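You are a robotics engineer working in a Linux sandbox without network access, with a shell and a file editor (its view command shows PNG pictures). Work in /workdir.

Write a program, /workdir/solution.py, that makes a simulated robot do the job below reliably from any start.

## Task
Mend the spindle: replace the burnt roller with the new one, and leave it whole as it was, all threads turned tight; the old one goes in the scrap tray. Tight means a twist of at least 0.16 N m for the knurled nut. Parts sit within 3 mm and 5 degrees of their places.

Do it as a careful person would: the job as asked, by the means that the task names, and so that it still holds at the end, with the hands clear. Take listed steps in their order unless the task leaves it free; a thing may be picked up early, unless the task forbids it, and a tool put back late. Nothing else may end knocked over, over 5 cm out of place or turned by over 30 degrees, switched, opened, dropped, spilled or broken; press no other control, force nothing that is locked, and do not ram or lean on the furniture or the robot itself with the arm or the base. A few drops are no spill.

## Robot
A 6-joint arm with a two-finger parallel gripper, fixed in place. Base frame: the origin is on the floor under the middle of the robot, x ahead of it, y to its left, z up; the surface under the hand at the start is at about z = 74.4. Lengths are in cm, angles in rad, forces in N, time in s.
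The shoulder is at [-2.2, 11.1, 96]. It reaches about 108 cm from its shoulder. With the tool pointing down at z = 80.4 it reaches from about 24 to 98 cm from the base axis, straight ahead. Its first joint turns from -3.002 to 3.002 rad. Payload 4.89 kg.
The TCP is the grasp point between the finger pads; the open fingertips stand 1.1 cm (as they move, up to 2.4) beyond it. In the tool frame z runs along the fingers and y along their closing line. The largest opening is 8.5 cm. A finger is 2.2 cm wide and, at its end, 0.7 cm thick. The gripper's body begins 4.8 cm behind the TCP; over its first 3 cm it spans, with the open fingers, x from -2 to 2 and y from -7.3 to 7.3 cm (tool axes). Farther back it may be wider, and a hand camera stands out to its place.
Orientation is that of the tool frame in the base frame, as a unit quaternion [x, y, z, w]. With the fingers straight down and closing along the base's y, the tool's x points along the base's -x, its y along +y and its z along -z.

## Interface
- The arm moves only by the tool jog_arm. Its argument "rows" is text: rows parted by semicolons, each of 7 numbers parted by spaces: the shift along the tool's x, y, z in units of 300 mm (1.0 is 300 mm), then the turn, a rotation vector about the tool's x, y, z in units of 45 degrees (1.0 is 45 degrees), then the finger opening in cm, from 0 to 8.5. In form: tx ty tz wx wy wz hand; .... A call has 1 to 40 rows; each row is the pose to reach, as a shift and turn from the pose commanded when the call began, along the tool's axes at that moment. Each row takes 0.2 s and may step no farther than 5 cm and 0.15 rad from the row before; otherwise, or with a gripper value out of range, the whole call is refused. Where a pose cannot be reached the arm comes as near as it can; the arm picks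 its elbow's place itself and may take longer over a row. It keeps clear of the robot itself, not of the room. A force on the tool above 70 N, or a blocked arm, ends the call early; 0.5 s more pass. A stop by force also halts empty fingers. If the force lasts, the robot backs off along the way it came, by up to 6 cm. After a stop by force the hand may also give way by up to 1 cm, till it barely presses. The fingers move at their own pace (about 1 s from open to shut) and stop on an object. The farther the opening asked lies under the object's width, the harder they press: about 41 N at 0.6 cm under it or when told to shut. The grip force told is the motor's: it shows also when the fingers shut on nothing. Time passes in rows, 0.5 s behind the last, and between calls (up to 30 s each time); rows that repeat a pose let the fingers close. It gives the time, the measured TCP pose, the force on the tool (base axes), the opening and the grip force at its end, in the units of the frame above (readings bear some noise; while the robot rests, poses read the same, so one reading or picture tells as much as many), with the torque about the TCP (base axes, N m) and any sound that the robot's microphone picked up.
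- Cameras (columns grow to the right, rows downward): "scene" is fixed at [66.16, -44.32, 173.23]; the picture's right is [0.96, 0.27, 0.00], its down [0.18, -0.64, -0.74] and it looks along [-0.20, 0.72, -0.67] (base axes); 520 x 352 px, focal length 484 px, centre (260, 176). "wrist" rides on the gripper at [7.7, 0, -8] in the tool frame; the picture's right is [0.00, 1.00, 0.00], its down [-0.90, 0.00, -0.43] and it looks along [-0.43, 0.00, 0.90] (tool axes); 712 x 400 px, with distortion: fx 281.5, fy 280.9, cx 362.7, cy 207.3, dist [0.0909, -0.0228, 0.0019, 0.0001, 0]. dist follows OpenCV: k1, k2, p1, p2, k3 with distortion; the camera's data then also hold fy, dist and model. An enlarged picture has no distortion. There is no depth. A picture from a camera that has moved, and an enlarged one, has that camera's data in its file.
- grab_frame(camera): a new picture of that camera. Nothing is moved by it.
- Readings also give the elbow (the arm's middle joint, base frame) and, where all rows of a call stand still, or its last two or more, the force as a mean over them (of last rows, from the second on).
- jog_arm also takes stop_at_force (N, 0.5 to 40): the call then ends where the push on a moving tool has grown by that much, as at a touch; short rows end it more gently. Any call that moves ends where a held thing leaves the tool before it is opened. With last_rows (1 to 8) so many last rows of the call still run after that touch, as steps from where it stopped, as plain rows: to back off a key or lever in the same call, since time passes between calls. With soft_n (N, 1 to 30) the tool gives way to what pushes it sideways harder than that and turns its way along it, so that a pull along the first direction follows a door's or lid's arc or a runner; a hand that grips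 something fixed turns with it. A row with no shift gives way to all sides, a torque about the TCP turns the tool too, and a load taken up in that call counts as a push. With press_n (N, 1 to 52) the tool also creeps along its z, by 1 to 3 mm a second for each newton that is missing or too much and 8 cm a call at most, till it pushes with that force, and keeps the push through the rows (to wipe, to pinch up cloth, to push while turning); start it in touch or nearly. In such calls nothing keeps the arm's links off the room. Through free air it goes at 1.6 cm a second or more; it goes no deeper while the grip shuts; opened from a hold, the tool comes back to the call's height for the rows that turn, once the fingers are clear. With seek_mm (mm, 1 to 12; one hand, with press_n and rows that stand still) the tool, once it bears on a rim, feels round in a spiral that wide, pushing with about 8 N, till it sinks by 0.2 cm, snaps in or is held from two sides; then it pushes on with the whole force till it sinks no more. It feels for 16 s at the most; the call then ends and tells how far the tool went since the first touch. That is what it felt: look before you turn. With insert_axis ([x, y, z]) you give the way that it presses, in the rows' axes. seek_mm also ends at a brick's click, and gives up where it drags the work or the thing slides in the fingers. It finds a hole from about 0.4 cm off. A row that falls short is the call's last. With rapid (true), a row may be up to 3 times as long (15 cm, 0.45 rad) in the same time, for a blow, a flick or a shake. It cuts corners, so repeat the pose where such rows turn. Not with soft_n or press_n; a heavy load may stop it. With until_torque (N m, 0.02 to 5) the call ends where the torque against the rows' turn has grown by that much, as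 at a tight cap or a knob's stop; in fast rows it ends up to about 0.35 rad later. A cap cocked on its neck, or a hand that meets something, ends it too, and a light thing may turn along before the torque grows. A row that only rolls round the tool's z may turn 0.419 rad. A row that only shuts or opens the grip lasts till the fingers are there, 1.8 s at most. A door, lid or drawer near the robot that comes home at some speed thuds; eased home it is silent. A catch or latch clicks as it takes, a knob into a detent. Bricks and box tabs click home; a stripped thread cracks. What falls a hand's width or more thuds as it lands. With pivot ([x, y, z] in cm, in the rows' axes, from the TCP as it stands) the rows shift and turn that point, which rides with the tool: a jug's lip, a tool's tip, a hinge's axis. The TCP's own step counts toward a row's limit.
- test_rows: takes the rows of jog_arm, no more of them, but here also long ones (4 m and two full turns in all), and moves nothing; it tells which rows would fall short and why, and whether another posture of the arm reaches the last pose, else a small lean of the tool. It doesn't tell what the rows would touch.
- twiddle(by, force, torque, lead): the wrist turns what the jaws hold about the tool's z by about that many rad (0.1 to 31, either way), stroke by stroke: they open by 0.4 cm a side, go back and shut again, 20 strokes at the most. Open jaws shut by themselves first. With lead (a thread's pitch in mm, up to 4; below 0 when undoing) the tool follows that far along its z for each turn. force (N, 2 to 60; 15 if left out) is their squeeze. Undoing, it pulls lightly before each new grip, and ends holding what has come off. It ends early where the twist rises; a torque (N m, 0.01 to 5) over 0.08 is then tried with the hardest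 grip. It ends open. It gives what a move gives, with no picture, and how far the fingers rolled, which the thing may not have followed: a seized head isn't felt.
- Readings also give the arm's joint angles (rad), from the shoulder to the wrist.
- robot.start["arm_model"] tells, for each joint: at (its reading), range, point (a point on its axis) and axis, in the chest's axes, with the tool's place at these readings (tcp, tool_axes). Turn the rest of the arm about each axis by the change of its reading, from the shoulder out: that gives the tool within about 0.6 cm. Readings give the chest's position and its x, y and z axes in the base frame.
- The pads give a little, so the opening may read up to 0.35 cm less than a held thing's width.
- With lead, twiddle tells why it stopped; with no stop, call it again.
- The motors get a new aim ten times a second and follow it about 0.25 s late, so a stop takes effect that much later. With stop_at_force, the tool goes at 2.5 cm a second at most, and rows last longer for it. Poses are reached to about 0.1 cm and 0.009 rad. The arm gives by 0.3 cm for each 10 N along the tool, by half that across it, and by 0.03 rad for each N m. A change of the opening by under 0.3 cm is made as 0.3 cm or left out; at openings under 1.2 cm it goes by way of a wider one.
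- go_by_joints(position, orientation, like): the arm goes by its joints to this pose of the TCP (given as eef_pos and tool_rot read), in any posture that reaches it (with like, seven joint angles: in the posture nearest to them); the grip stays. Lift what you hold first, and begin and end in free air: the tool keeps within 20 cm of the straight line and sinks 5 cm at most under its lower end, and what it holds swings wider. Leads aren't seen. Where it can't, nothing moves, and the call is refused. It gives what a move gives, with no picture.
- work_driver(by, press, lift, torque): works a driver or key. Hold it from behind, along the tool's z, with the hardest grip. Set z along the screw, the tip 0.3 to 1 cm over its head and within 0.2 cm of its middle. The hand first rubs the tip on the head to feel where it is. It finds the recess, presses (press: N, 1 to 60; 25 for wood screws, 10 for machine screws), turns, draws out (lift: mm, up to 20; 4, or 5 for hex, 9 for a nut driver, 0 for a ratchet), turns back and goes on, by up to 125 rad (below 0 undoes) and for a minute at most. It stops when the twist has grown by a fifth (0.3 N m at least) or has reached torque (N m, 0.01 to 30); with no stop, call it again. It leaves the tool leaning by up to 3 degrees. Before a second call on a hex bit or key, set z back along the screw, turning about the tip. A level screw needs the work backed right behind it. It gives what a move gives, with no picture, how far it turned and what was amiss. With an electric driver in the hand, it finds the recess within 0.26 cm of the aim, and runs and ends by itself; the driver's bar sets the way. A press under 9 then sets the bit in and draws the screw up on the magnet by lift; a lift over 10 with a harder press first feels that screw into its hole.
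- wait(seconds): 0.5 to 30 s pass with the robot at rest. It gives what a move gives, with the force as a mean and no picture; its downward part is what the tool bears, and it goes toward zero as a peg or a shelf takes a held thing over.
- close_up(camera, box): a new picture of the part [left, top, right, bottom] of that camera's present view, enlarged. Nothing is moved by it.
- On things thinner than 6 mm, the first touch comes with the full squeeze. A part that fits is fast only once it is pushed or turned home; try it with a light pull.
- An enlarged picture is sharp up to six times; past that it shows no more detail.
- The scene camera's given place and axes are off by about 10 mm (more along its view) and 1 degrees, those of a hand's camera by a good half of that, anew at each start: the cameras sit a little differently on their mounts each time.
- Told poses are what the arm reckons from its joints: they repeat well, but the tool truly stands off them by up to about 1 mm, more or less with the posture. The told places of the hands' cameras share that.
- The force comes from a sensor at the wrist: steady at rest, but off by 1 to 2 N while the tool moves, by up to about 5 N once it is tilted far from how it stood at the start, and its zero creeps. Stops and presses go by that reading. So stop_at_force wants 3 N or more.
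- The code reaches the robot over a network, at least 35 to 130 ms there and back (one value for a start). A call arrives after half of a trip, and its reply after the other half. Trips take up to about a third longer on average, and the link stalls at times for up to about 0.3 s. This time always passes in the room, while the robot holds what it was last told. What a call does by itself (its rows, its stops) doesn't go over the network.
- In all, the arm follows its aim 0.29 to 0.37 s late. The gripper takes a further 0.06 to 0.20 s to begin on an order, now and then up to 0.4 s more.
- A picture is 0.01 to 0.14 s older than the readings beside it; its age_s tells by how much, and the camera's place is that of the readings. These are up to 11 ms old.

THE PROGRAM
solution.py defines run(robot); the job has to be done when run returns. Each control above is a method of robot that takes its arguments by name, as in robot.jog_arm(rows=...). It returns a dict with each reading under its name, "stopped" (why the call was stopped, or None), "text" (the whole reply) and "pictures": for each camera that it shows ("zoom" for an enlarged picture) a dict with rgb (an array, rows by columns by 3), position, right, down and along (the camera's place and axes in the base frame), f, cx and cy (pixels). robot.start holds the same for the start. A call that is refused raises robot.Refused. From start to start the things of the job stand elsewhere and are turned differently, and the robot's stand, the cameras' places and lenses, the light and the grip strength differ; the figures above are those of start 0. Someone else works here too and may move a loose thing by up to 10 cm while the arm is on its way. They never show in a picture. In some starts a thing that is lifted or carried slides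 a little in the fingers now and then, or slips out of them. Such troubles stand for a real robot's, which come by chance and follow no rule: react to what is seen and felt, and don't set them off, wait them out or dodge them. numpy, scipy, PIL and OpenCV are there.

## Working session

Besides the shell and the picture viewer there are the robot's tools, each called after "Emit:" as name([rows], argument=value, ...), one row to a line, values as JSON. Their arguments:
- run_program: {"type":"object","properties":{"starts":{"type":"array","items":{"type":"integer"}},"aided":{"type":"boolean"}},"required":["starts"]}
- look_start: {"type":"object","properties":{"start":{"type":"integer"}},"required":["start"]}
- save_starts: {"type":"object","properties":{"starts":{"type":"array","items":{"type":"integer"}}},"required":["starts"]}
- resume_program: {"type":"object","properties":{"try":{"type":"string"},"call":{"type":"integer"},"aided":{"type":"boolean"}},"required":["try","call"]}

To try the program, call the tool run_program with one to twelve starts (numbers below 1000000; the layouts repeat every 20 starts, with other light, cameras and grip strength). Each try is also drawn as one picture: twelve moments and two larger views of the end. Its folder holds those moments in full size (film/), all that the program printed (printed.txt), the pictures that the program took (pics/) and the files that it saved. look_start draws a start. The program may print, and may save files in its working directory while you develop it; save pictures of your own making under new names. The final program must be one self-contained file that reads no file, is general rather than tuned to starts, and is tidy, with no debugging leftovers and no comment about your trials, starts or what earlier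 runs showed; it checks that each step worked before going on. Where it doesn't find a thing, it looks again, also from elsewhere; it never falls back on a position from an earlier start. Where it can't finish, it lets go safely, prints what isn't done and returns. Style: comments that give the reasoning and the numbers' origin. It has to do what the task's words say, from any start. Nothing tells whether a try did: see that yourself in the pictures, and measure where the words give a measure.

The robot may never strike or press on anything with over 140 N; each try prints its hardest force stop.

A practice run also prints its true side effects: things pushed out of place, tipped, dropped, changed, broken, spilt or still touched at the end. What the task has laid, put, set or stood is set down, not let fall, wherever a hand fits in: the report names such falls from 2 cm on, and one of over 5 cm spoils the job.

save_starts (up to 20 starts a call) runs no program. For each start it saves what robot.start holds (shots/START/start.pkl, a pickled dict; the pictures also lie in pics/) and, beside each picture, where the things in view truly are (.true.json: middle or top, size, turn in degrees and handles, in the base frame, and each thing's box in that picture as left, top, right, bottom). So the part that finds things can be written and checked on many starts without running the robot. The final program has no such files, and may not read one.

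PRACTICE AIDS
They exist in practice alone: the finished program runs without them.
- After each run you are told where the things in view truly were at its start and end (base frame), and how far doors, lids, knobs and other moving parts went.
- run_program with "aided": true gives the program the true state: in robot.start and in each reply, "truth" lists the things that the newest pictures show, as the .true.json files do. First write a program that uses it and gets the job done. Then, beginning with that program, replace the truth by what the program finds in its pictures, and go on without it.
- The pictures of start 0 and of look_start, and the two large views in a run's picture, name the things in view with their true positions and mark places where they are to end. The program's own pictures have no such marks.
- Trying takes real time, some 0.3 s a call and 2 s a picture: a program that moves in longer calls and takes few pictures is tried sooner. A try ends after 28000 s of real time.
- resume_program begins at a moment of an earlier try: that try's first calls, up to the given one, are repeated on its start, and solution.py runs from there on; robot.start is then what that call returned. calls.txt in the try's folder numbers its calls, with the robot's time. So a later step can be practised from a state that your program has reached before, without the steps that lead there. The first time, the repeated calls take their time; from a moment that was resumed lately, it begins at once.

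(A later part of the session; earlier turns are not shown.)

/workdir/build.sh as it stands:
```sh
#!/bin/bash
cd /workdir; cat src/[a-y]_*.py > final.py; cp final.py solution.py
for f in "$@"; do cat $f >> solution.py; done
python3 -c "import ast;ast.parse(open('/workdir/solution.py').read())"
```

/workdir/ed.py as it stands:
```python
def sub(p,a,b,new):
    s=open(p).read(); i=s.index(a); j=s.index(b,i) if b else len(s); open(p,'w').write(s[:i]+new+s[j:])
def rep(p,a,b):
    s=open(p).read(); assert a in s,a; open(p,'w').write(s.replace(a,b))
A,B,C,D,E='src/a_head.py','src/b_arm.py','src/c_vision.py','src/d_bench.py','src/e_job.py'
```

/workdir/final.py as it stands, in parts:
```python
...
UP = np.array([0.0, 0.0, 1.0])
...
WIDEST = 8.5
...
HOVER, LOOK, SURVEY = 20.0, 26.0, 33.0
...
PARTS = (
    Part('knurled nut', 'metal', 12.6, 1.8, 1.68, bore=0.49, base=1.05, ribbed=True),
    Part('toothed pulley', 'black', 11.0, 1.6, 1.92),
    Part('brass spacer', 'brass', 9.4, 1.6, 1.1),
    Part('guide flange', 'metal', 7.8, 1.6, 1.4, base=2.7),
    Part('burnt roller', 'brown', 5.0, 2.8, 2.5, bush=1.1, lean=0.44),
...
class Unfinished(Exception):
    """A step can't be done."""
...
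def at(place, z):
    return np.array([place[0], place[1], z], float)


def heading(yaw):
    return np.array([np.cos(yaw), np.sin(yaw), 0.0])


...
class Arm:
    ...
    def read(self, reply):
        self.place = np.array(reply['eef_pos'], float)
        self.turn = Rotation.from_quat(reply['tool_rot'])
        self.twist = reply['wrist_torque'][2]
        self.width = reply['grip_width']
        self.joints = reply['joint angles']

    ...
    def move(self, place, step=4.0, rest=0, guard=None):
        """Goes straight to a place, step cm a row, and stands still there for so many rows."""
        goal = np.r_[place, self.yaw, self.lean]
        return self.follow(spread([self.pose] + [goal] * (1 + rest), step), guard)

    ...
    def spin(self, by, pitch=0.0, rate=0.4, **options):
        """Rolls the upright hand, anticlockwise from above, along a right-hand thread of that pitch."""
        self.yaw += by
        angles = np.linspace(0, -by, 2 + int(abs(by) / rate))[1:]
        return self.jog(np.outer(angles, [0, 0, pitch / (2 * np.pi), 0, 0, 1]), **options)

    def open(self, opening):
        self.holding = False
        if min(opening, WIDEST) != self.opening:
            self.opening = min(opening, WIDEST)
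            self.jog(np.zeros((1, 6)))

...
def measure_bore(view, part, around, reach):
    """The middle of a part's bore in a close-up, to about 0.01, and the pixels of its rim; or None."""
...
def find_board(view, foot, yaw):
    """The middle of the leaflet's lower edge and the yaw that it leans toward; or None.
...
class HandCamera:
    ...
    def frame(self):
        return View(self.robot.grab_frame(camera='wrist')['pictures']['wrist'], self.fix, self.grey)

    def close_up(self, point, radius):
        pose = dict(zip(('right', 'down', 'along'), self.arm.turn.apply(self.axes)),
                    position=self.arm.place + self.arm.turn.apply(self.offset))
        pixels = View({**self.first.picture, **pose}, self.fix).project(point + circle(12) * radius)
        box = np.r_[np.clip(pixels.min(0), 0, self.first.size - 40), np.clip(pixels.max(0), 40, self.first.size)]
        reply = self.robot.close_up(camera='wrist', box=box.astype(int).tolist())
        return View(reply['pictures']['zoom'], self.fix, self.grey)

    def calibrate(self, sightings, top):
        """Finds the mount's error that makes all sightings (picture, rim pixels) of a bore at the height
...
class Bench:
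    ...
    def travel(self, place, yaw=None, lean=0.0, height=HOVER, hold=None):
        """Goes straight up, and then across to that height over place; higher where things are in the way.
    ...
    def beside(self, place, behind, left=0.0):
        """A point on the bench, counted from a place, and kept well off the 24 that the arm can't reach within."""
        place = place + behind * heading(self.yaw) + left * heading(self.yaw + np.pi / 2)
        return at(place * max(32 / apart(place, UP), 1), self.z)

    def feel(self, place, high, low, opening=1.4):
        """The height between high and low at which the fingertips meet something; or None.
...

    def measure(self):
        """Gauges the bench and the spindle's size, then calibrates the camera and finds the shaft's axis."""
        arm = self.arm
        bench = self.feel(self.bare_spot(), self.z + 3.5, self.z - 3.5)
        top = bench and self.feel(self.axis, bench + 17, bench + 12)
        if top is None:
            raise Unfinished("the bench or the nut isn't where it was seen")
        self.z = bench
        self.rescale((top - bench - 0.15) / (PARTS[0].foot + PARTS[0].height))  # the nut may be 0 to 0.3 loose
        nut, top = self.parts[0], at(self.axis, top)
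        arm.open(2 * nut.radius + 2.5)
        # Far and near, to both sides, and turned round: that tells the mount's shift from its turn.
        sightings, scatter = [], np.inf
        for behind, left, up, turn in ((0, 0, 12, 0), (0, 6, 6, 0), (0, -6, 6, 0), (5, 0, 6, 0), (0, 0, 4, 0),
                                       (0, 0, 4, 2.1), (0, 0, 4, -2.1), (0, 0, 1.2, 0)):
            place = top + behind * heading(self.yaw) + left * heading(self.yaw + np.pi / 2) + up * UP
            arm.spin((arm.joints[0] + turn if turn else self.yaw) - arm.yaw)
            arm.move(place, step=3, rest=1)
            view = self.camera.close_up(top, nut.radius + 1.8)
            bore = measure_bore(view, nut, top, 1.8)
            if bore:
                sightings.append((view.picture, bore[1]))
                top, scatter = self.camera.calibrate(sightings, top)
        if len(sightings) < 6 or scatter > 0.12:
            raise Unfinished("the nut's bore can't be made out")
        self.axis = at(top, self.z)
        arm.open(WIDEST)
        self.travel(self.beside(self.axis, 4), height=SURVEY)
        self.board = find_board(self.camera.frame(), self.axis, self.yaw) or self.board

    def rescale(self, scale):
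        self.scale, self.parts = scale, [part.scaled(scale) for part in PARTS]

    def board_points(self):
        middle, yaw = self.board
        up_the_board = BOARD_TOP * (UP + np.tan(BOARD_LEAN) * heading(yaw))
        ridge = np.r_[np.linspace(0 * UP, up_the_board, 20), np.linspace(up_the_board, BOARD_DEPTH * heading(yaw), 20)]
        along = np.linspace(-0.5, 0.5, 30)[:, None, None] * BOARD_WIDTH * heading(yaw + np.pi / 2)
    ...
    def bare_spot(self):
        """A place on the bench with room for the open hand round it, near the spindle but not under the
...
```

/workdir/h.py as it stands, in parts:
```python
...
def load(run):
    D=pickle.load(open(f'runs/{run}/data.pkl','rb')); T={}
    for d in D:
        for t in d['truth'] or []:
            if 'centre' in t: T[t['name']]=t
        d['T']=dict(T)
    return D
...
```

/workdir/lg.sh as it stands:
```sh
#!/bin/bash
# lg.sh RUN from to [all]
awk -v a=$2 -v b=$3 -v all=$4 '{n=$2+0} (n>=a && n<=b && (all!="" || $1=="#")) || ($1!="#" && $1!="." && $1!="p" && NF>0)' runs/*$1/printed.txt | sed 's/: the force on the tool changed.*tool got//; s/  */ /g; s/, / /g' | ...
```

Emit:
run_program(starts=[167,168,169,170,171,172,173,174,175,176], aided=true)

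```text
start 167: the program ran to its end; ended at 1433 s after 857 calls; force stops 0; side effects: none; picture: runs/027_start167/film.png
truly, at the start (base frame, cm): new roller middle [43.2, 44.2, 74.5], turned -116.0 degrees; guide flange middle [47.3, 54.9, 81.3], turned -41.0 degrees; toothed pulley middle [47.3, 54.9, 84.3], turned -41.0 degrees; knurled nut middle [47.3, 54.9, 85.9], turned -41.0 degrees; burnt roller middle [47.3, 54.9, 79.2], turned -41.0 degrees; scrap tray top [57.1, 37.6, 73.6], turned -24.0 degrees
truly, at the end (base frame, cm): new roller middle [47.3, 54.9, 79.2], turned -91.0 degrees; guide flange middle [47.4, 54.9, 81.3], turned -163.0 degrees; brass spacer middle [47.4, 54.9, 82.8], turned -30.0 degrees; toothed pulley middle [47.3, 54.9, 84.3], turned -41.0 degrees; knurled nut middle [47.3, 54.9, 86.0], turned 97.0 degrees; burnt roller middle [57.1, 37.3, 74.9], turned -44.0 degrees; scrap tray top [57.2, 37.4, 73.6], turned -24.0 degrees; scrap tray middle [57.2, 37.4, 74.8], turned -24.0 degrees; leaflet middle [72.1, 69.1, 86.5], turned -25.0 degrees
                                                                                                                                                                                                                                                                                                                                                                                                                                                                                                                                                                                                                                                                                                                                                                                                                                                                                                                                                                                                                                                                                                                                                                                                                                                                                                                 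                                                                                                                                                                                                                                                                                                                                                                                                                                                                                                                                                                                                                                                                                                                                                                                                                                                                                   
SUMMARY calls 857 t 1433.0 todo 0 twist (0.26 0.21) scatter 0.021 [knurl 6,1cm,z15.7@129] after_drop:knurl@129 [guide 0,26cm,z0.6@318] after_drop:guide@318 search18:guide@328 [burnt 163,10cm,z1.7@387] after_drop:burnt@387 no-grip:burnt@413 after_drop:burnt@437 after_drop:new@528 [brass 90,11cm,z0.8@620] after_drop:brass@620 search21:brass@631 after_drop:brass@663 pecks3:knurl@778

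start 168: the program ran to its end; ended at 1142 s after 680 calls; force stops 0; side effects: none; picture: runs/027_start168/film.png
truly, at the start (base frame, cm): new roller middle [60.6, 16.6, 74.8], turned 67.0 degrees; guide flange middle [65.7, 22.7, 81.5], turned -58.0 degrees; brass spacer middle [65.7, 22.7, 83.0], turned -58.0 degrees; toothed pulley middle [65.7, 22.7, 84.5], turned -58.0 degrees; knurled nut middle [65.7, 22.7, 86.2], turned 139.0 degrees; burnt roller middle [65.7, 22.7, 79.5], turned -58.0 degrees; scrap tray top [76.4, 3.9, 73.9], turned -36.0 degrees
truly, at the end (base frame, cm): new roller middle [65.7, 22.7, 79.5], turned 83.0 degrees; guide flange middle [65.8, 22.7, 81.5], turned -138.0 degrees; brass spacer middle [65.8, 22.7, 83.0], turned -49.0 degrees; toothed pulley middle [65.8, 22.7, 84.5], turned -51.0 degrees; knurled nut middle [65.7, 22.7, 86.2], turned -101.0 degrees; burnt roller middle [76.4, 3.8, 75.2], turned -54.0 degrees; scrap tray top [76.4, 3.8, 73.9], turned -36.0 degrees; scrap tray middle [76.4, 3.8, 75.1], turned -36.0 degrees
                                                                                                                                                                                                                                                                                                                                                                                                                                                                                                                                                                                                                                                                                                                                                                                                                                                                                                                                                                                                                                                                                                                                                                                                                                                                                                                         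                                                                                                                                                                                                                                                                                                                                                                                                                                                                                                                                                                                                                                                                                                                                                                                                                                                                                                                                                                                                                          
SUMMARY calls 680 t 1142.3 todo 0 twist (0.26 -0.01) scatter 0.016 [guide 1,4cm,z15.7@200] after_drop:guide@200 [burnt 11,9cm,z1.6@326] after_drop:burnt@326 [knurl 180,18cm,z0.8@527] after_drop:knurl@527 search23:knurl@538 pecks3:knurl@625

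start 169: the program ran to its end; ended at 765 s after 421 calls; force stops 0; side effects: none; picture: runs/027_start169/film.png
truly, at the start (base frame, cm): new roller middle [39.7, 40.9, 76.1], turned 93.0 degrees; guide flange middle [55.3, 37.2, 82.8], turned -48.0 degrees; brass spacer middle [55.3, 37.2, 84.3], turned -48.0 degrees; toothed pulley middle [55.3, 37.2, 85.8], turned -48.0 degrees; knurled nut middle [55.3, 37.2, 87.4], turned -48.0 degrees; burnt roller middle [55.3, 37.2, 80.8], turned -48.0 degrees; scrap tray top [62.0, 18.5, 75.2], turned -47.0 degrees; scrap tray middle [62.0, 18.5, 76.4], turned -47.0 degrees
truly, at the end (base frame, cm): new roller middle [39.7, 40.9, 76.1], turned 93.0 degrees; guide flange middle [29.7, 40.9, 75.6], turned -74.0 degrees; brass spacer middle [44.6, 17.7, 75.6], turned -70.0 degrees; toothed pulley middle [34.8, 32.0, 75.6], turned -47.0 degrees; knurled nut middle [42.9, 26.8, 75.7], turned 83.0 degrees; burnt roller middle [57.7, 28.7, 76.7], turned -29.0 degrees
                                                                                                                                                                                                                                                                                                                                                                                                                                                                                                                                                                                                                                                                                                                                                                                                                                                                                                                                                                                                                                                                                                                                                                                                                                                                                                                                                                                  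                                                                                                                                                                                                                                                                                                                                                                                                                                                                                                                                                                                                                                                                                                                                                                                                                                                                                                                       
SUMMARY calls 421 t 764.5 todo 5 twist 0 scatter 0.013 after_drop:brass@175 after_drop:guide@221 no-grip:guide@238 no-lift_off:guide@233 no-grip:guide@257 no-lift_off:guide@252 after_drop:guide@280 after_drop:guide@301 [burnt 17,9cm,z1.8@356] after_drop:burnt@356 no-grip:burnt@382

start 170: the program ran to its end; ended at 1240 s after 737 calls; force stops 0; side effects: none; picture: runs/027_start170/film.png
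truly, at the start (base frame, cm): new roller middle [50.0, 61.7, 75.0], turned 74.0 degrees; guide flange middle [62.6, 40.2, 81.8], turned -55.0 degrees; toothed pulley middle [62.6, 40.2, 84.8], turned -55.0 degrees; knurled nut middle [62.6, 40.2, 86.4], turned -55.0 degrees; burnt roller middle [62.6, 40.2, 79.7], turned -55.0 degrees; scrap tray top [59.9, 21.2, 74.1], turned -56.0 degrees; scrap tray middle [59.9, 21.2, 75.3], turned -56.0 degrees
truly, at the end (base frame, cm): new roller middle [62.6, 40.2, 79.7], turned 119.0 degrees; guide flange middle [62.7, 40.2, 81.8], turned -63.0 degrees; brass spacer middle [62.7, 40.2, 83.3], turned 78.0 degrees; toothed pulley middle [62.6, 40.2, 84.8], turned -132.0 degrees; knurled nut middle [62.6, 40.2, 86.4], turned -139.0 degrees; burnt roller middle [59.9, 20.9, 75.4], turned -34.0 degrees; scrap tray top [59.9, 20.9, 74.1], turned -55.0 degrees; scrap tray middle [59.9, 20.9, 75.3], turned -55.0 degrees; leaflet middle [85.2, 42.3, 87.0], turned -62.0 degrees
                                                                                                                                                                                                                                                                                                                                                                                                                                                                                                                                                                                                                                                                                                                                                                                                                                                                                                                                                                                                                                                                                                                                                                                                                                                                                                                                                                                                             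                                                                                                                                                                                                                                                                                                                                                                                                                                                                                                                                                                                                                                                                                                                                                                                                                                              
SUMMARY calls 737 t 1239.8 todo 0 twist (0.29 0.25) scatter 0.023 [knurl 157,7cm,z1.4@117] after_drop:knurl@117 [brass 180,19cm,z0.8@279] after_drop:brass@279 [burnt 90,16cm,z2.4@365] after_drop:burnt@365 [new r 90,48cm,z2.4@456] after_drop:new@456 search15:new@467 [guide 0,10cm,z0.8@553] after_drop:guide@553 pecks3:knurl@670

start 171: the program ran to its end; ended at 351 s after 194 calls; force stops 0; side effects: taper nut on the floor; picture: runs/027_start171/film.png
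truly, at the start (base frame, cm): new roller middle [43.3, 51.3, 76.0], turned -92.0 degrees; guide flange middle [55.8, 52.7, 82.6], turned -35.0 degrees; brass spacer middle [55.8, 52.7, 84.1], turned -35.0 degrees; toothed pulley middle [55.8, 52.7, 85.6], turned -35.0 degrees; knurled nut middle [55.8, 52.7, 87.2], turned -35.0 degrees; burnt roller middle [55.8, 52.7, 80.6], turned -35.0 degrees; scrap tray top [79.0, 40.1, 75.0], turned -23.0 degrees
truly, at the end (base frame, cm): new roller middle [43.3, 51.3, 76.0], turned -92.0 degrees; guide flange middle [55.8, 52.7, 82.6], turned -35.0 degrees; brass spacer middle [55.8, 52.7, 84.1], turned -35.0 degrees; toothed pulley middle [55.8, 52.8, 85.6], turned -36.0 degrees; burnt roller middle [55.8, 52.7, 80.6], turned -35.0 degrees; scrap tray top [79.0, 40.1, 75.0], turned -23.0 degrees
                                                                                                                                                                                                                                                                                                                                                                                                                                                                                                                                                                                                                                                                                                                                                                                                                                                                                                                                                                                                                                                                                                                                                                                                                                                                                                                                                                                                                                                                                                                                                                                             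                                                                                                                                                                                                                                                                                                                                                                                                                                                                                                                                                                                                                                                                                                                                                                                                                                                                                              
SUMMARY calls 194 t 351.1 todo 5 twist 0 scatter 0.015 [knurl 89,174cm,z-72.5@110] after_drop:knurl@110

start 172: the program ran to its end; ended at 384 s after 220 calls; force stops 0; side effects: taper nut on the floor; picture: runs/027_start172/film.png
truly, at the start (base frame, cm): new roller middle [61.3, 46.8, 76.4], turned -163.0 degrees; guide flange middle [63.3, 34.8, 83.4], turned -52.0 degrees; brass spacer middle [63.3, 34.8, 85.0], turned -52.0 degrees; toothed pulley middle [63.3, 34.8, 86.6], turned -52.0 degrees; knurled nut middle [63.3, 34.8, 88.4], turned 158.0 degrees; burnt roller middle [63.3, 34.8, 81.3], turned -52.0 degrees; scrap tray top [73.4, 12.4, 75.3], turned -58.0 degrees
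truly, at the end (base frame, cm): new roller middle [61.3, 46.8, 76.4], turned -163.0 degrees; guide flange middle [63.4, 34.8, 83.4], turned -53.0 degrees; brass spacer middle [63.4, 34.8, 85.0], turned -53.0 degrees; toothed pulley middle [63.4, 34.8, 86.6], turned -53.0 degrees; burnt roller middle [63.4, 34.8, 81.3], turned -53.0 degrees; scrap tray top [73.4, 12.4, 75.3], turned -58.0 degrees
                                                                                                                                                                                                                                                                                                                                                                                                                                                                                                                                                                                                                                                                                                                                                                                                                                                                                                                                                                                                                                                                                                                                                                                                                                                                                                                                                                                                                                                                                                                                                                                                                                                                                                                                                                                                                                                                                                                                                                                                                                                                             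                                                                                                                                                                                                                                                                                                                                                                                                              
SUMMARY calls 220 t 383.8 todo 5 twist 0 scatter 0.008 [knurl 90,235cm,z-72.4@106] after_drop:knurl@106

start 173: the program ran to its end; ended at 647 s after 396 calls; force stops 0; side effects: none; picture: runs/027_start173/film.png
truly, at the start (base frame, cm): new roller middle [21.0, 49.5, 75.6], turned -108.0 degrees; guide flange middle [34.7, 55.2, 82.8], turned -33.0 degrees; toothed pulley middle [34.7, 55.2, 86.0], turned -33.0 degrees; knurled nut middle [34.7, 55.2, 87.7], turned 57.0 degrees; burnt roller middle [34.7, 55.2, 80.6], turned -33.0 degrees; scrap tray top [39.8, 40.0, 74.6], turned -68.0 degrees
truly, at the end (base frame, cm): new roller middle [21.0, 49.5, 75.6], turned -108.0 degrees; guide flange middle [33.6, 48.2, 75.6], turned -32.0 degrees; brass spacer middle [9.0, 50.8, 75.1], turned -33.0 degrees; toothed pulley middle [14.9, 42.0, 75.1], turned 29.0 degrees; knurled nut middle [24.2, 39.9, 75.2], turned 156.0 degrees; burnt roller middle [34.7, 55.2, 80.6], turned -33.0 degrees; scrap tray top [39.9, 39.7, 74.6], turned -68.0 degrees; scrap tray middle [39.9, 39.7, 75.6], turned -68.0 degrees; leaflet middle [51.2, 76.6, 87.5], turned -23.0 degrees
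                                                                                                                                                                                                                                                                                                                                                                                                                                                                                                                                                                                                                                                                                                                                                                                                                                                                                                                                                                                                                                                                                                                                                                                                                                                                                                                                                                                                                                                                                                                                                                                                                                                                                                                                                                                                                                                                                                                                                                                                                                                                                                                                                                                                                                                                          
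SUMMARY calls 396 t 647.1 todo 5 twist 0 scatter 0.023 [tooth 0,11cm,z0.8@158] after_drop:tooth@158 [guide 172,7cm,z2.2@242] after_drop:guide@242 after_drop:guide@276 no-grip:guide@300 no-grip:guide@318 search16:guide@320 no-grip:guide@340 no-grip:guide@356 no-grip:guide@372 search16:guide@374 no-grip:guide@394

start 174: the program ran to its end; ended at 1336 s after 763 calls; force stops 0; side effects: none; picture: runs/027_start174/film.png
truly, at the start (base frame, cm): new roller middle [42.1, 52.9, 75.4], turned 56.0 degrees; guide flange middle [55.4, 36.8, 82.1], turned -46.0 degrees; toothed pulley middle [55.4, 36.8, 85.0], turned -46.0 degrees; knurled nut middle [55.4, 36.8, 86.7], turned -46.0 degrees; burnt roller middle [55.4, 36.8, 80.0], turned -46.0 degrees; scrap tray top [62.0, 20.2, 74.5], turned -22.0 degrees
truly, at the end (base frame, cm): new roller middle [55.4, 36.8, 80.0], turned 53.0 degrees; guide flange middle [55.5, 36.8, 82.1], turned -134.0 degrees; toothed pulley middle [55.5, 36.8, 85.0], turned -46.0 degrees; knurled nut middle [55.4, 36.8, 86.7], turned -102.0 degrees; burnt roller middle [61.9, 20.2, 75.8], turned -40.0 degrees; scrap tray top [62.0, 20.2, 74.5], turned -22.0 degrees; scrap tray middle [62.0, 20.2, 75.7], turned -22.0 degrees; leaflet middle [64.4, 54.6, 87.4], turned -45.0 degrees
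                                                                                                                                                                                                                                                                                                                                                                                                                                                                                                                                                                                                                                                                                                                                                                                                                                                                                                                                                                                                                                                                                                                                                                                                                                                                                                                                                                                                                                                                                                                                                                                                                                                                                                                                                                                                                                                                                                                                                                                                                                                                                                                                                                                                                                                                                                           
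SUMMARY calls 763 t 1336.3 todo 0 twist (0.30 0.27) scatter 0.016 [brass 0,11cm,z0.7@186] after_drop:brass@186 [guide 1,9cm,z6.8@245] after_drop:guide@245 after_drop:guide@384 search17:guide@395 after_drop:guide@451 [knurl 180,15cm,z0.8@596] after_drop:knurl@596 pecks3:knurl@680

start 175: the program ran to its end; ended at 384 s after 224 calls; force stops 0; side effects: none; picture: runs/027_start175/film.png
truly, at the start (base frame, cm): new roller middle [50.5, 40.0, 75.5], turned -53.0 degrees; guide flange middle [58.5, 31.2, 82.5], turned -51.0 degrees; toothed pulley middle [58.5, 31.2, 85.6], turned -51.0 degrees; knurled nut middle [58.5, 31.2, 87.3], turned -51.0 degrees; burnt roller middle [58.5, 31.2, 80.4], turned -51.0 degrees; scrap tray top [67.6, 11.7, 74.5], turned -48.0 degrees
truly, at the end (base frame, cm): new roller middle [50.5, 40.0, 75.5], turned -53.0 degrees; guide flange middle [58.5, 31.2, 82.5], turned -51.0 degrees; brass spacer middle [58.5, 31.2, 84.1], turned -51.0 degrees; toothed pulley middle [58.5, 31.2, 85.6], turned -51.0 degrees; burnt roller middle [58.5, 31.2, 80.4], turned -51.0 degrees; scrap tray top [67.6, 11.7, 74.5], turned -48.0 degrees
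                                                                                                                                                                                                                                                                                                                                                                                                                                                                                                                                                                                                                                                                                                                                                                                                                                                                                                                                                                                                                                                                                                                                                                                                                                                                                                                                                                                                                                                                                                                                                                                                                                                                                                                                                                                                                                                                                                                                                                                                                                                                                                                                                                                                                                                                                                                                                                                                                                                                                           
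SUMMARY calls 224 t 384.0 todo 5 twist 0 scatter 0.019 [knurl 180,52cm,z-68.7@122] after_drop:knurl@122

start 176: the program ran to its end; ended at 845 s after 504 calls; force stops 0; side effects: none; picture: runs/027_start176/film.png
truly, at the start (base frame, cm): new roller middle [55.3, 19.3, 76.1], turned 20.0 degrees; guide flange middle [62.6, 28.9, 82.8], turned -59.0 degrees; toothed pulley middle [62.6, 28.9, 85.9], turned -59.0 degrees; knurled nut middle [62.6, 28.9, 87.6], turned 87.0 degrees; burnt roller middle [62.6, 28.9, 80.8], turned -59.0 degrees; scrap tray top [69.5, 3.4, 75.1], turned -59.0 degrees; scrap tray middle [69.5, 3.4, 76.3], turned -59.0 degrees
truly, at the end (base frame, cm): new roller middle [62.6, 28.8, 80.8], turned 48.0 degrees; guide flange middle [62.6, 28.9, 82.8], turned -60.0 degrees; brass spacer middle [62.6, 28.8, 84.4], turned -59.0 degrees; toothed pulley middle [62.6, 28.9, 85.9], turned -51.0 degrees; knurled nut middle [62.6, 28.9, 87.5], turned 56.0 degrees; burnt roller middle [69.6, 3.6, 76.4], turned -121.0 degrees; scrap tray top [69.5, 3.4, 75.1], turned -59.0 degrees; scrap tray middle [69.5, 3.4, 76.3], turned -59.0 degrees; leaflet middle [91.5, 34.2, 88.0], turned -49.0 degrees
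                                                                                                                                                                                                                                                                                                                                                                                                                                                                                                                                                                                                                                                                                                                                                                                                                                                                                                                                                                                                                                                                                                                                                                                                                                                                                                                                                                                                                                                                                                                                                                                                                                                                                                                                                                                                                                                                                                                                                                                                                                                                                                                                                                                                                                                                                                                                                                                                                      
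SUMMARY calls 504 t 845.4 todo 0 twist (0.26 -0.00) scatter 0.023 [knurl 0,10cm,z0.8@117] after_drop:knurl@117 [burnt 0,14cm,z1.3@268] after_drop:burnt@268 pecks3:knurl@436
```

```bash
cd /workdir && ./lg.sh 027_start169 215 425 | grep -v "approach $\|choose $\|feel (\|take_stock\|bare_spot\|inspect\|find (\|pick (\|on_shaft (\|feel ->" | cut -c1-150; ./lg.sh 027_start173 240 400 | grep "find ->\|choose ->\|approach ->\|grip ->\|Stopped\|after_drop (" | cut -c1-130
```

```text
# 216 approach -> Hold(0.72 0.00 0.00 2.60 0.00)
# 217 grip (Hold(0.72 0.00 0.00 2.60 0.00) [56.32 37.79 83.58])
# 220 grip -> True hang [ 0.22 -0. 1.54]
# 221 after_drop (guide flange)
# 233 on_shaft -> 86.18 TRUE [55.3 37.2 82.8] [82.1 83.6] 0
# 233 lift_off (guide flange 86.18)
# 234 choose -> (21 6.47)
# 237 approach -> Hold(0.72 0.00 0.00 2.60 0.00)
# 238 grip (Hold(0.72 0.00 0.00 2.60 0.00) [56.32 37.79 86.18])
# 242 grip -> False hang [-0. 0. 1.53]
# 242 lift_off -> False
# 252 on_shaft -> 86.20 TRUE [55.3 37.2 82.8] [82.1 83.6] 0
# 252 lift_off (guide flange 86.20)
# 253 choose -> (21 6.49)
# 256 approach -> Hold(0.72 0.00 0.00 2.60 0.00)
# 257 grip (Hold(0.72 0.00 0.00 2.60 0.00) [56.32 37.79 86.2 ])
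# 261 grip -> False hang [-0. 0. 1.53]
# 261 lift_off -> False
# 271 on_shaft -> 83.58 TRUE [55.3 37.2 82.8] [82.1 83.6] 0
# 271 lift_off (guide flange 83.58)
# 272 choose -> (21 3.88)
# 275 approach -> Hold(0.72 0.00 0.00 2.60 0.00)
# 276 grip (Hold(0.72 0.00 0.00 2.60 0.00) [56.32 37.79 83.58])
# 279 grip -> True hang [ 0.23 -0. 1.57]
# 280 after_drop (guide flange)
# 292 on_shaft -> 83.60 TRUE [55.3 37.2 82.8] [82.1 83.6] 0
# 292 lift_off (guide flange 83.60)
# 293 choose -> (21 3.90)
# 296 approach -> Hold(0.72 0.00 0.00 2.60 0.00)
# 297 grip (Hold(0.72 0.00 0.00 2.60 0.00) [56.32 37.79 83.6 ])
# 300 grip -> True hang [ 0.24 -0. 1.56]
# 301 after_drop (guide flange)
# 314 on_shaft -> 83.59 TRUE [55.3 37.2 82.8] [82.1 83.6] 0
# 314 lift_off (guide flange 83.59)
# 315 choose -> (21 3.89)
# 318 approach -> Hold(0.72 0.00 0.00 2.60 0.00)
# 319 grip (Hold(0.72 0.00 0.00 2.60 0.00) [56.32 37.79 83.59])
# 322 grip -> True hang [ 0.04 -0. 1.54]
# 323 lift_off -> True
# 323 put_aside ([30.65 41.6 74.86])
# 324 choose -> (18 4.26)
# 326 set_down ([30.65 41.6 74.86] 74.86)
# 329 set_down -> True
# 329 take_off (burnt roller)
# 332 find_tray ()
# 334 find_tray -> [63.02 19.14 77.86]
# 342 on_shaft -> 82.11 TRUE [55.3 37.2 80.8] [79.5 82.1] 0
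# 342 lift_off (burnt roller 82.11)
# 343 choose -> (21 1.03)
# 346 approach -> Hold(0.72 0.44 0.44 4.65 0.00)
# 347 grip (Hold(0.72 0.44 0.44 4.65 0.00) [56.32 37.79 82.11])
# 350 grip -> True hang [ 0.28 -0. 0.25]
# 351 lift_off -> True
# 351 put_aside ([50.6 10.58 74.86])
# 356 after_drop (burnt roller)
# 361 find_tray ()
# 363 find_tray -> [64.29 17.32 77.86]
# 378 fit_pose (0.29 [58.91 28.96 78. ] [ 0.19 -0.2 0.96])
# 378 find -> ([58.91 28.96 78. ] [ 0.19 -0.2 0.96]) TRUE [57.6 28.6 76.7] [74.7 78.8] 17
# 379 choose -> (229 0.75)
# 381 approach -> Hold(2.02 -0.44 -0.17 4.65 0.00)
# 382 grip (Hold(2.02 -0.44 -0.17 4.65 0.00) [58.91 28.96 78. ])
# 384 grip -> False hang [ 0.08 -0.1 -0.15]
# 394 fit_pose (0.00 [58.97 29. 77.99] [ 0.2 -0.2 0.96])
Stopped as the burnt roller can't be found. Not done: take the burnt roller off; fit the new roller; put the other rings back; tighten the nut; leave 
SUMMARY calls 421 t 764.5 todo 5 twist 0 scatter 0.013 after_drop:brass@175 after_drop:guide@221 no-grip:guide@238 no-lift_off:guide@233 no-grip:guide
# 242 after_drop (guide flange)
# 262 find -> ([36.39 48.04 75.87] [-0. -0. -1.]) TRUE [36.4 48.0 76.5] [75.2 77.7] 172
# 263 choose -> (198 0.61)
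# 265 approach -> Hold(1.96 0.00 1.25 5.34 1.89)
# 269 grip -> True hang [0.7 0. 2.39]
# 275 choose -> (5 -0.38)
# 276 after_drop (guide flange)
# 296 find -> ([33.81 48.53 75.05] [ 0.22 0.39 -0.89]) TRUE [33.7 48.2 75.6] [73.6 77.6] 153
# 297 choose -> (21 0.12)
# 299 approach -> Hold(-1.25 0.00 1.25 5.34 1.57)
# 304 grip -> False hang [0.42 0.47 2.24]
# 314 find -> ([33.96 48.5 75.11] [ 0.42 0.33 -0.85]) TRUE [33.6 48.2 75.6] [73.1 78.1] 148
# 315 choose -> (35 -0.20)
# 317 approach -> Hold(0.70 0.00 1.25 5.34 2.45)
# 320 grip -> False hang [-0.74 -0.03 2.18]
# 336 find -> ([33.95 48.55 75.05] [ 0.41 0.35 -0.85]) TRUE [33.6 48.2 75.6] [73.1 78.1] 148
# 337 choose -> (36 -0.25)
# 339 approach -> Hold(0.70 0.00 1.25 5.34 2.45)
# 342 grip -> False hang [-1.44 0. 2.17]
# 352 find -> ([33.94 48.55 75.12] [ 0.42 0.35 -0.84]) TRUE [33.6 48.2 75.6] [73.1 78.1] 148
# 353 choose -> (44 -0.19)
# 355 approach -> Hold(0.83 0.00 1.25 5.34 2.46)
# 358 grip -> False hang [-0.04 -0.1 2.17]
# 368 find -> ([33.89 48.5 75. ] [ 0.38 0.31 -0.87]) TRUE [33.6 48.2 75.6] [73.1 78.1] 148
# 369 choose -> (70 -0.27)
# 371 approach -> Hold(1.22 0.00 1.25 5.34 2.34)
# 374 grip -> False hang [-0.58 -0.34 2.21]
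# 390 find -> ([33.93 48.5 75.07] [ 0.41 0.32 -0.85]) TRUE [33.6 48.2 75.6] [73.1 78.1] 148
# 391 choose -> (40 -0.36)
# 393 approach -> Hold(0.70 -0.44 1.25 5.34 2.00)
# 395 grip -> False hang [ 0.15 -0.02 2.38]
Stopped as the guide flange can't be picked up. Not done: take the burnt roller off; fit the new roller; put the other rings back;
```

```bash
cd /workdir && ./lg.sh 027_start169 0 52 | grep -v "calibrate $" | cut -c1-150; python3 - <<'EOF'
import glob,re,pickle,numpy as np
np.set_printoptions(precision=3,suppress=True,linewidth=200)
for r in sorted(glob.glob('/workdir/runs/02[1247]_*')):
    t=open(r+'/printed.txt').read()
    n=len(re.findall('calibrate ->',t))
    p=pickle.load(open(r+'/data.pkl','rb'))[-1]
    if n<8 or abs(p['fix'][:3]).max()>1: print(r[-12:],n,p['fix'],p['axis'])
EOF
```

```text
# 0 survey ()
# 2 measure ()
# 2 bare_spot ()
# 4 bare_spot -> [42.53 27.49 74.4 ]
# 4 feel ([42.53 27.49 74.4 ] 77.90 70.90)
# 10 feel -> 74.86
# 10 feel ([56. 37.96 74.4 ] 91.86 86.86)
# 17 feel -> 88.28
# 17 rescale (0.92)
# 21 calibrate -> ([56. 37.68 88.28] 0.00)
# 24 calibrate -> ([56.12 37.76 88.28] 0.00)
# 27 calibrate -> ([56.27 37.73 88.28] 0.01)
# 30 calibrate -> ([56.28 37.78 88.28] 0.01)
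# 33 calibrate -> ([56.28 37.8 88.28] 0.01)
# 42 calibrate -> ([56.32 37.79 88.28] 0.01)
# 46 find (new roller)
# 48 take_stock ()
# 48 take_stock -> {new roller[40.78 41.51 77.44]}
# 48 find -> ([40.78 41.51 77.44] [0. 0. 1.]) TRUE [39.7 40.9 76.1] [74.8 77.5] 0
# 48 find_tray ()
# 52 find_tray -> [63.02 19.16 77.86]
# 52 take_off (knurled nut)
# 52 bare_spot ()
Stopped as the burnt roller can't be found. Not done: take the burnt roller off; fit the new roller; put the other rings back; tighten the nut; leave 
# STATE (74.86 0.93 [56.32 37.79 74.86] 0.68 ([75.93 43.4 74.86] 0.58) ([64.29 17.32 77.86] 0.66 7.03 7.88) 87.81)
SUMMARY calls 421 t 764.5 todo 5 twist 0 scatter 0.013 after_drop:brass@175 after_drop:guide@221 no-grip:guide@238 no-lift_off:guide@233 no-grip:guide
022_start141 8 [ 0.09   0.1    1.425  0.     0.008 -0.004] [33.314 56.132 74.893]
022_start148 8 [-0.25  -0.327 -1.218  0.004  0.001  0.004] [65.745 22.685 73.583]
022_start151 8 [ 0.122  0.058 -1.202  0.001  0.006  0.001] [55.775 52.738 74.733]
024_start165 8 [ 0.172 -0.178 -1.389 -0.002 -0.003  0.003] [59.529 31.959 74.903]
027_start167 8 [ 0.248  0.268 -1.164  0.012  0.005  0.001] [47.313 54.942 73.413]
027_start169 6 [-0.013  0.168 -0.318 -0.007 -0.004 -0.002] [56.318 37.788 74.863]
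```

```bash
cd /workdir && cat > e10.py <<'EOF'
from ed import *
sub(D,'''    def measure(self):''','''    def rescale(self, scale):''','''    def measure(self):
        """Gauges the bench and the spindle's size by touch, then locates it and the leaflet exactly."""
        bench = self.feel(self.bare_spot(), self.z + 3.5, self.z - 3.5)
        top = bench and self.feel(self.axis, bench + 17, bench + 12)
        if top is None:
            raise Unfinished("the bench or the nut isn't where it was seen")
        self.z = bench
        self.rescale((top - bench - 0.15) / (PARTS[0].foot + PARTS[0].height))  # the nut may be 0 to 0.3 loose
        self.axis = at(self.calibrate_on(self.parts[0], at(self.axis, top)), self.z)
        self.arm.open(WIDEST)
        self.travel(self.beside(self.axis, 4), height=SURVEY)
        self.board = find_board(self.camera.frame(), self.axis, self.yaw) or self.board

    def calibrate_on(self, nut, top):
        """Calibrates the camera on the nut's bore, and returns the middle of that. Views from far, near
        and both sides tell the mount's turn; only those with the hand turned round tell its shift."""
        arm = self.arm
        arm.open(2 * nut.radius + 2.5)
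        sightings, turned, scatter = [], False, np.inf
        for behind, left, up, turn in ((0, 0, 12, 0), (0, 6, 6, 0), (0, -6, 6, 0), (5, 0, 6, 0), (0, 0, 4, 0),
                                       (0, 0, 4, 2.1), (0, 0, 4, -2.1), (0, 0, 1.2, 0)):
            place = top + behind * heading(self.yaw) + left * heading(self.yaw + np.pi / 2) + up * UP
            arm.spin((arm.joints[0] + turn if turn else self.yaw) - arm.yaw)
            arm.move(place, step=3, rest=1)
            for reach in (1.8, 4.0):    # once the hand is turned round, a shift of 2 shows as nearly 4
                view = self.camera.close_up(top, nut.radius + reach)
                bore = measure_bore(view, nut, top, reach)
                if bore:
                    sightings.append((view.picture, bore[1]))
                    turned = turned or turn != 0
                    top, scatter = self.camera.calibrate(sightings, top)
                    break
        if len(sightings) < 6 or not turned or scatter > 0.12:
            raise Unfinished("the nut's bore can't be made out")
        return top

''')
EOF
python3 e10.py && ./build.sh dev.py && cat > drops.py <<'EOF'
import glob,re,sys,numpy as np
for r in sorted(sum([glob.glob(f'/workdir/runs/{a}_*') for a in sys.argv[1:]],[])):
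    t=open(r+'/printed.txt').read(); L=t.split('\n')
    m=re.search(r'# STATE \((\S+) \S+ \[ *(\S+) +(\S+)',t)
    if not m: continue
    z=float(m[1]); ax=np.array([float(m[2]),float(m[3])])
    for i,l in enumerate(L):
        if 'after_drop (' in l and 'p ' not in L[i-1][:6]:
            k=i-1
            while not L[k].startswith('   .'): k-=1
            p=np.array(eval(re.search(r'\[.*?\]',L[k])[0])); row=re.search(r'row (\d+)',L[k])
            phase=[x for x in L[:i] if re.search('take_off \(|put_on \(',x)][-1].split()[2]
            f=next((x for x in L[i:] if re.search(r' find ->|on_shaft ->',x)),'')
            v=[float(x) for x in re.findall(r'-?\d+\.\d*',f.split('->')[-1].split('TRUE')[0])]
            print(r[-12:],l.split()[1],l.split('(')[1][:5],phase,'row',row and row[1],'h %.1f r %.1f'%(p[2]-z,np.linalg.norm(p[:2]-ax)),'-> shaft' if len(v)==1 else '-> lost' if not v else '-> moved %.1f up %.2f'%(np.linalg.norm(v[:2]-p[:2]),v[5]))
EOF
python3 drops.py 021 022 024 025 027 2>/dev/null
```

```text
021_start139 159 tooth take_off row 10 h 7.3 r 18.4 -> moved 1.4 up 1.00
021_start140 268 guide put_on row 1 h 7.9 r 28.7 -> moved 0.5 up 1.00
022_start145 280 guide put_on row 8 h 11.0 r 11.0 -> moved 8.9 up 1.00
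022_start147 216 guide take_off row 1 h 18.1 r 0.1 -> shaft
022_start150 228 burnt take_off row 8 h 10.7 r 0.3 -> shaft
022_start150 330 brass put_on row 2 h 7.5 r 24.0 -> moved 1.8 up 1.00
022_start152 267 guide put_on row 10 h 16.8 r 6.1 -> moved 4.9 up 1.00
022_start152 400 knurl put_on row 2 h 7.9 r 16.8 -> moved 5.1 up -1.00
024_start154 209 guide take_off row 13 h 7.9 r 26.8 -> moved 4.9 up 1.00
024_start154 399 knurl put_on row 2 h 7.9 r 17.4 -> moved 0.3 up 1.00
024_start161 333 tooth put_on row 9 h 17.7 r 4.2 -> moved 5.2 up 1.00
024_start162 254 new r put_on row 3 h 9.0 r 9.8 -> moved 7.4 up 0.94
024_start163 113 knurl take_off row 1 h 17.8 r 0.1 -> shaft
024_start165 328 brass put_on row 1 h 7.5 r 20.0 -> moved 0.1 up 1.00
025_start162 340 tooth put_on row 2 h 7.4 r 19.9 -> moved 0.5 up 1.00
025_start162 372 tooth put_on row 4 h 7.4 r 12.6 -> moved 5.7 up 1.00
027_start167 437 burnt take_off row 9 h 7.5 r 27.2 -> moved 7.1 up 0.00
027_start167 528 new r put_on row 3 h 8.9 r 11.3 -> moved 0.4 up 1.00
027_start167 663 brass put_on row 10 h 7.6 r 14.0 -> moved 2.9 up 0.00
027_start169 175 brass take_off row 12 h 16.8 r 0.2 -> shaft
027_start169 221 guide take_off row 12 h 16.0 r 0.1 -> shaft
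027_start169 280 guide take_off row 12 h 15.8 r 0.2 -> shaft
027_start169 301 guide take_off row 12 h 15.8 r 0.2 -> shaft
027_start173 276 guide take_off row 3 h 11.9 r 6.7 -> moved 2.3 up -0.89
027_start174 384 guide put_on row 11 h 17.8 r 0.9 -> moved 14.6 up -1.00
027_start174 451 guide put_on row 14 h 7.1 r 24.9 -> moved 14.2 up -1.00
```

Emit:
run_program(starts=[169])

```text
start 169: the program ran to its end; ended at 770 s after 426 calls; force stops 0; side effects: none; picture: runs/028_start169/film.png
truly, at the start (base frame, cm): new roller middle [39.7, 40.9, 76.1], turned 93.0 degrees; guide flange middle [55.3, 37.2, 82.8], turned -48.0 degrees; brass spacer middle [55.3, 37.2, 84.3], turned -48.0 degrees; toothed pulley middle [55.3, 37.2, 85.8], turned -48.0 degrees; knurled nut middle [55.3, 37.2, 87.4], turned -48.0 degrees; burnt roller middle [55.3, 37.2, 80.8], turned -48.0 degrees; scrap tray top [62.0, 18.5, 75.2], turned -47.0 degrees; scrap tray middle [62.0, 18.5, 76.4], turned -47.0 degrees
truly, at the end (base frame, cm): new roller middle [55.3, 37.2, 80.8], turned 95.0 degrees; guide flange middle [55.3, 37.2, 82.8], turned -48.0 degrees; brass spacer middle [55.3, 37.2, 84.3], turned -40.0 degrees; toothed pulley middle [55.3, 37.2, 85.8], turned -40.0 degrees; knurled nut middle [55.3, 37.2, 87.4], turned 4.0 degrees; burnt roller middle [62.0, 18.5, 76.5], turned -50.0 degrees; scrap tray top [62.0, 18.5, 75.2], turned -47.0 degrees; scrap tray middle [62.0, 18.5, 76.4], turned -47.0 degrees; leaflet middle [82.9, 47.6, 88.1], turned -57.0 degrees
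                                                                                                                                                                                                                                                                                                                                                                                                                                                                                                                                                                                                                                                                                                                                                                                                                                                                                                                                                                                                                                                                                                                                                                                                                                                                                                                                                                                                                                                                                                                                                                                                                                                                                                                                                                                                                                                                                                                                                                                                                                                                                                                                                                                                                                                                                                                                                                                                                                                                                                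                 
SUMMARY calls 426 t 769.6 todo 0 twist (0.29 0.26) scatter 0.037 pecks3:knurl@359
```

Emit:
run_program(starts=[177,178,179,180,181,182,183,184,185,186,187,188])

```text
start 177: the program ran to its end; ended at 752 s after 454 calls; force stops 0; side effects: none; picture: runs/029_start177/film.png
truly, at the start (base frame, cm): new roller middle [51.9, 63.3, 75.0], turned -62.0 degrees; guide flange middle [48.3, 54.8, 81.7], turned -39.0 degrees; brass spacer middle [48.3, 54.8, 83.2], turned -39.0 degrees; toothed pulley middle [48.3, 54.8, 84.7], turned -39.0 degrees; knurled nut middle [48.3, 54.8, 86.4], turned -39.0 degrees; burnt roller middle [48.3, 54.8, 79.7], turned -39.0 degrees; scrap tray top [54.3, 39.5, 74.0], turned -74.0 degrees
truly, at the end (base frame, cm): new roller middle [48.3, 54.7, 79.7], turned -64.0 degrees; guide flange middle [48.3, 54.8, 81.7], turned -39.0 degrees; toothed pulley middle [48.3, 54.8, 84.7], turned -39.0 degrees; knurled nut middle [48.3, 54.8, 86.4], turned -45.0 degrees; burnt roller middle [54.2, 39.5, 75.3], turned -74.0 degrees; scrap tray top [54.3, 39.5, 74.0], turned -74.0 degrees; scrap tray middle [54.3, 39.5, 75.1], turned -74.0 degrees; leaflet middle [72.8, 71.4, 86.9], turned -37.0 degrees
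                                                                                                                                                                                                                                                                                                                                                                                                                                                                                                                                                                                                                                                                                                                                                                                                                                                                                                                                                                                                                                                                                                                                                                                                                                                                                                                                                                                                                                                                                                                                                                                                                                                                                                                                                                                                                                                                                                                                                                                                                                                                                                                                                                                                                                                                                                                                                                                                                                                                                                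                 
SUMMARY calls 454 t 752.3 todo 0 twist (0.28 0.24) scatter 0.011 pecks3:knurl@368

start 178: the program ran to its end; ended at 750 s after 434 calls; force stops 0; side effects: none; picture: runs/029_start178/film.png
truly, at the start (base frame, cm): new roller middle [31.3, 55.3, 76.1], turned 127.0 degrees; guide flange middle [43.0, 57.3, 82.7], turned -31.0 degrees; brass spacer middle [43.0, 57.3, 84.2], turned -31.0 degrees; toothed pulley middle [43.0, 57.3, 85.7], turned -31.0 degrees; knurled nut middle [43.0, 57.3, 87.3], turned -31.0 degrees; burnt roller middle [43.0, 57.3, 80.7], turned -31.0 degrees; scrap tray top [59.7, 48.0, 75.2], turned -54.0 degrees
truly, at the end (base frame, cm): new roller middle [43.0, 57.3, 80.7], turned 134.0 degrees; guide flange middle [43.0, 57.3, 82.7], turned -23.0 degrees; brass spacer middle [43.0, 57.3, 84.2], turned -31.0 degrees; toothed pulley middle [43.0, 57.2, 85.7], turned -23.0 degrees; knurled nut middle [43.0, 57.3, 87.3], turned -125.0 degrees; burnt roller middle [59.7, 48.1, 76.5], turned -45.0 degrees; scrap tray top [59.7, 48.0, 75.2], turned -54.0 degrees; scrap tray middle [59.7, 48.0, 76.4], turned -54.0 degrees; leaflet middle [65.7, 71.0, 88.1], turned -37.0 degrees
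                                                                                                                                                                                                                                                                                                                                                                                                                                                                                                                                                                                                                                                                                                                                                                                                                                                                                                                                                                                                                                                                                                                                                                                                                                                                                                                                                                                                                                                                                                                                                                                                                                                                                                                                                                                                                                                                                                                                                                                                                                                                                                                                                                                                                                                                                                                                                                                                                                                                                                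                 
SUMMARY calls 434 t 749.9 todo 0 twist (0.28 0.24) scatter 0.017 pecks3:knurl@364

start 179: the program ran to its end; ended at 816 s after 490 calls; force stops 0; side effects: none; picture: runs/029_start179/film.png
truly, at the start (base frame, cm): new roller middle [49.6, 40.5, 75.7], turned -2.0 degrees; guide flange middle [60.0, 28.4, 82.8], turned -54.0 degrees; brass spacer middle [60.0, 28.4, 84.4], turned -54.0 degrees; toothed pulley middle [60.0, 28.4, 86.0], turned -54.0 degrees; knurled nut middle [60.0, 28.4, 87.7], turned -54.0 degrees; burnt roller middle [60.0, 28.4, 80.6], turned -54.0 degrees; scrap tray top [73.0, 13.3, 74.6], turned -62.0 degrees
truly, at the end (base frame, cm): new roller middle [60.0, 28.4, 80.6], turned -1.0 degrees; guide flange middle [60.1, 28.4, 82.8], turned -61.0 degrees; brass spacer middle [60.1, 28.4, 84.4], turned -53.0 degrees; toothed pulley middle [60.0, 28.4, 86.0], turned -53.0 degrees; knurled nut middle [60.0, 28.4, 87.7], turned -59.0 degrees; burnt roller middle [73.0, 13.3, 76.0], turned -61.0 degrees; scrap tray top [73.0, 13.4, 74.6], turned -62.0 degrees; scrap tray middle [73.0, 13.4, 75.7], turned -62.0 degrees; leaflet middle [86.5, 46.3, 87.6], turned -53.0 degrees
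                                                                                                                                                                                                                                                                                                                                                                                                                                                                                                                                                                                                                                                                                                                                                                                                                                                                                                                                                                                                                                                                                                                                                                                                                                                                                                                                                                                                                                                                                                                                                                                                                                                                                                                                                                                                                                                                                                                                                                                                                                                                                                                                                                                                                                                                                                                                                                                                                                                                                              
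SUMMARY calls 490 t 815.7 todo 0 twist (0.35 0.20) scatter 0.020 no-sight:knurl@360 pecks3:knurl@385

start 180: the program ran to its end; ended at 848 s after 534 calls; force stops 0; side effects: none; picture: runs/029_start180/film.png
truly, at the start (base frame, cm): new roller middle [37.4, 44.9, 75.7], turned 1.0 degrees; guide flange middle [47.7, 49.3, 82.5], turned -33.0 degrees; brass spacer middle [47.7, 49.3, 84.0], turned -33.0 degrees; toothed pulley middle [47.7, 49.3, 85.5], turned -33.0 degrees; knurled nut middle [47.7, 49.3, 87.4], turned -117.0 degrees; burnt roller middle [47.7, 49.3, 80.4], turned -33.0 degrees; scrap tray top [52.8, 31.8, 74.8], turned -53.0 degrees; scrap tray middle [52.8, 31.8, 75.9], turned -53.0 degrees
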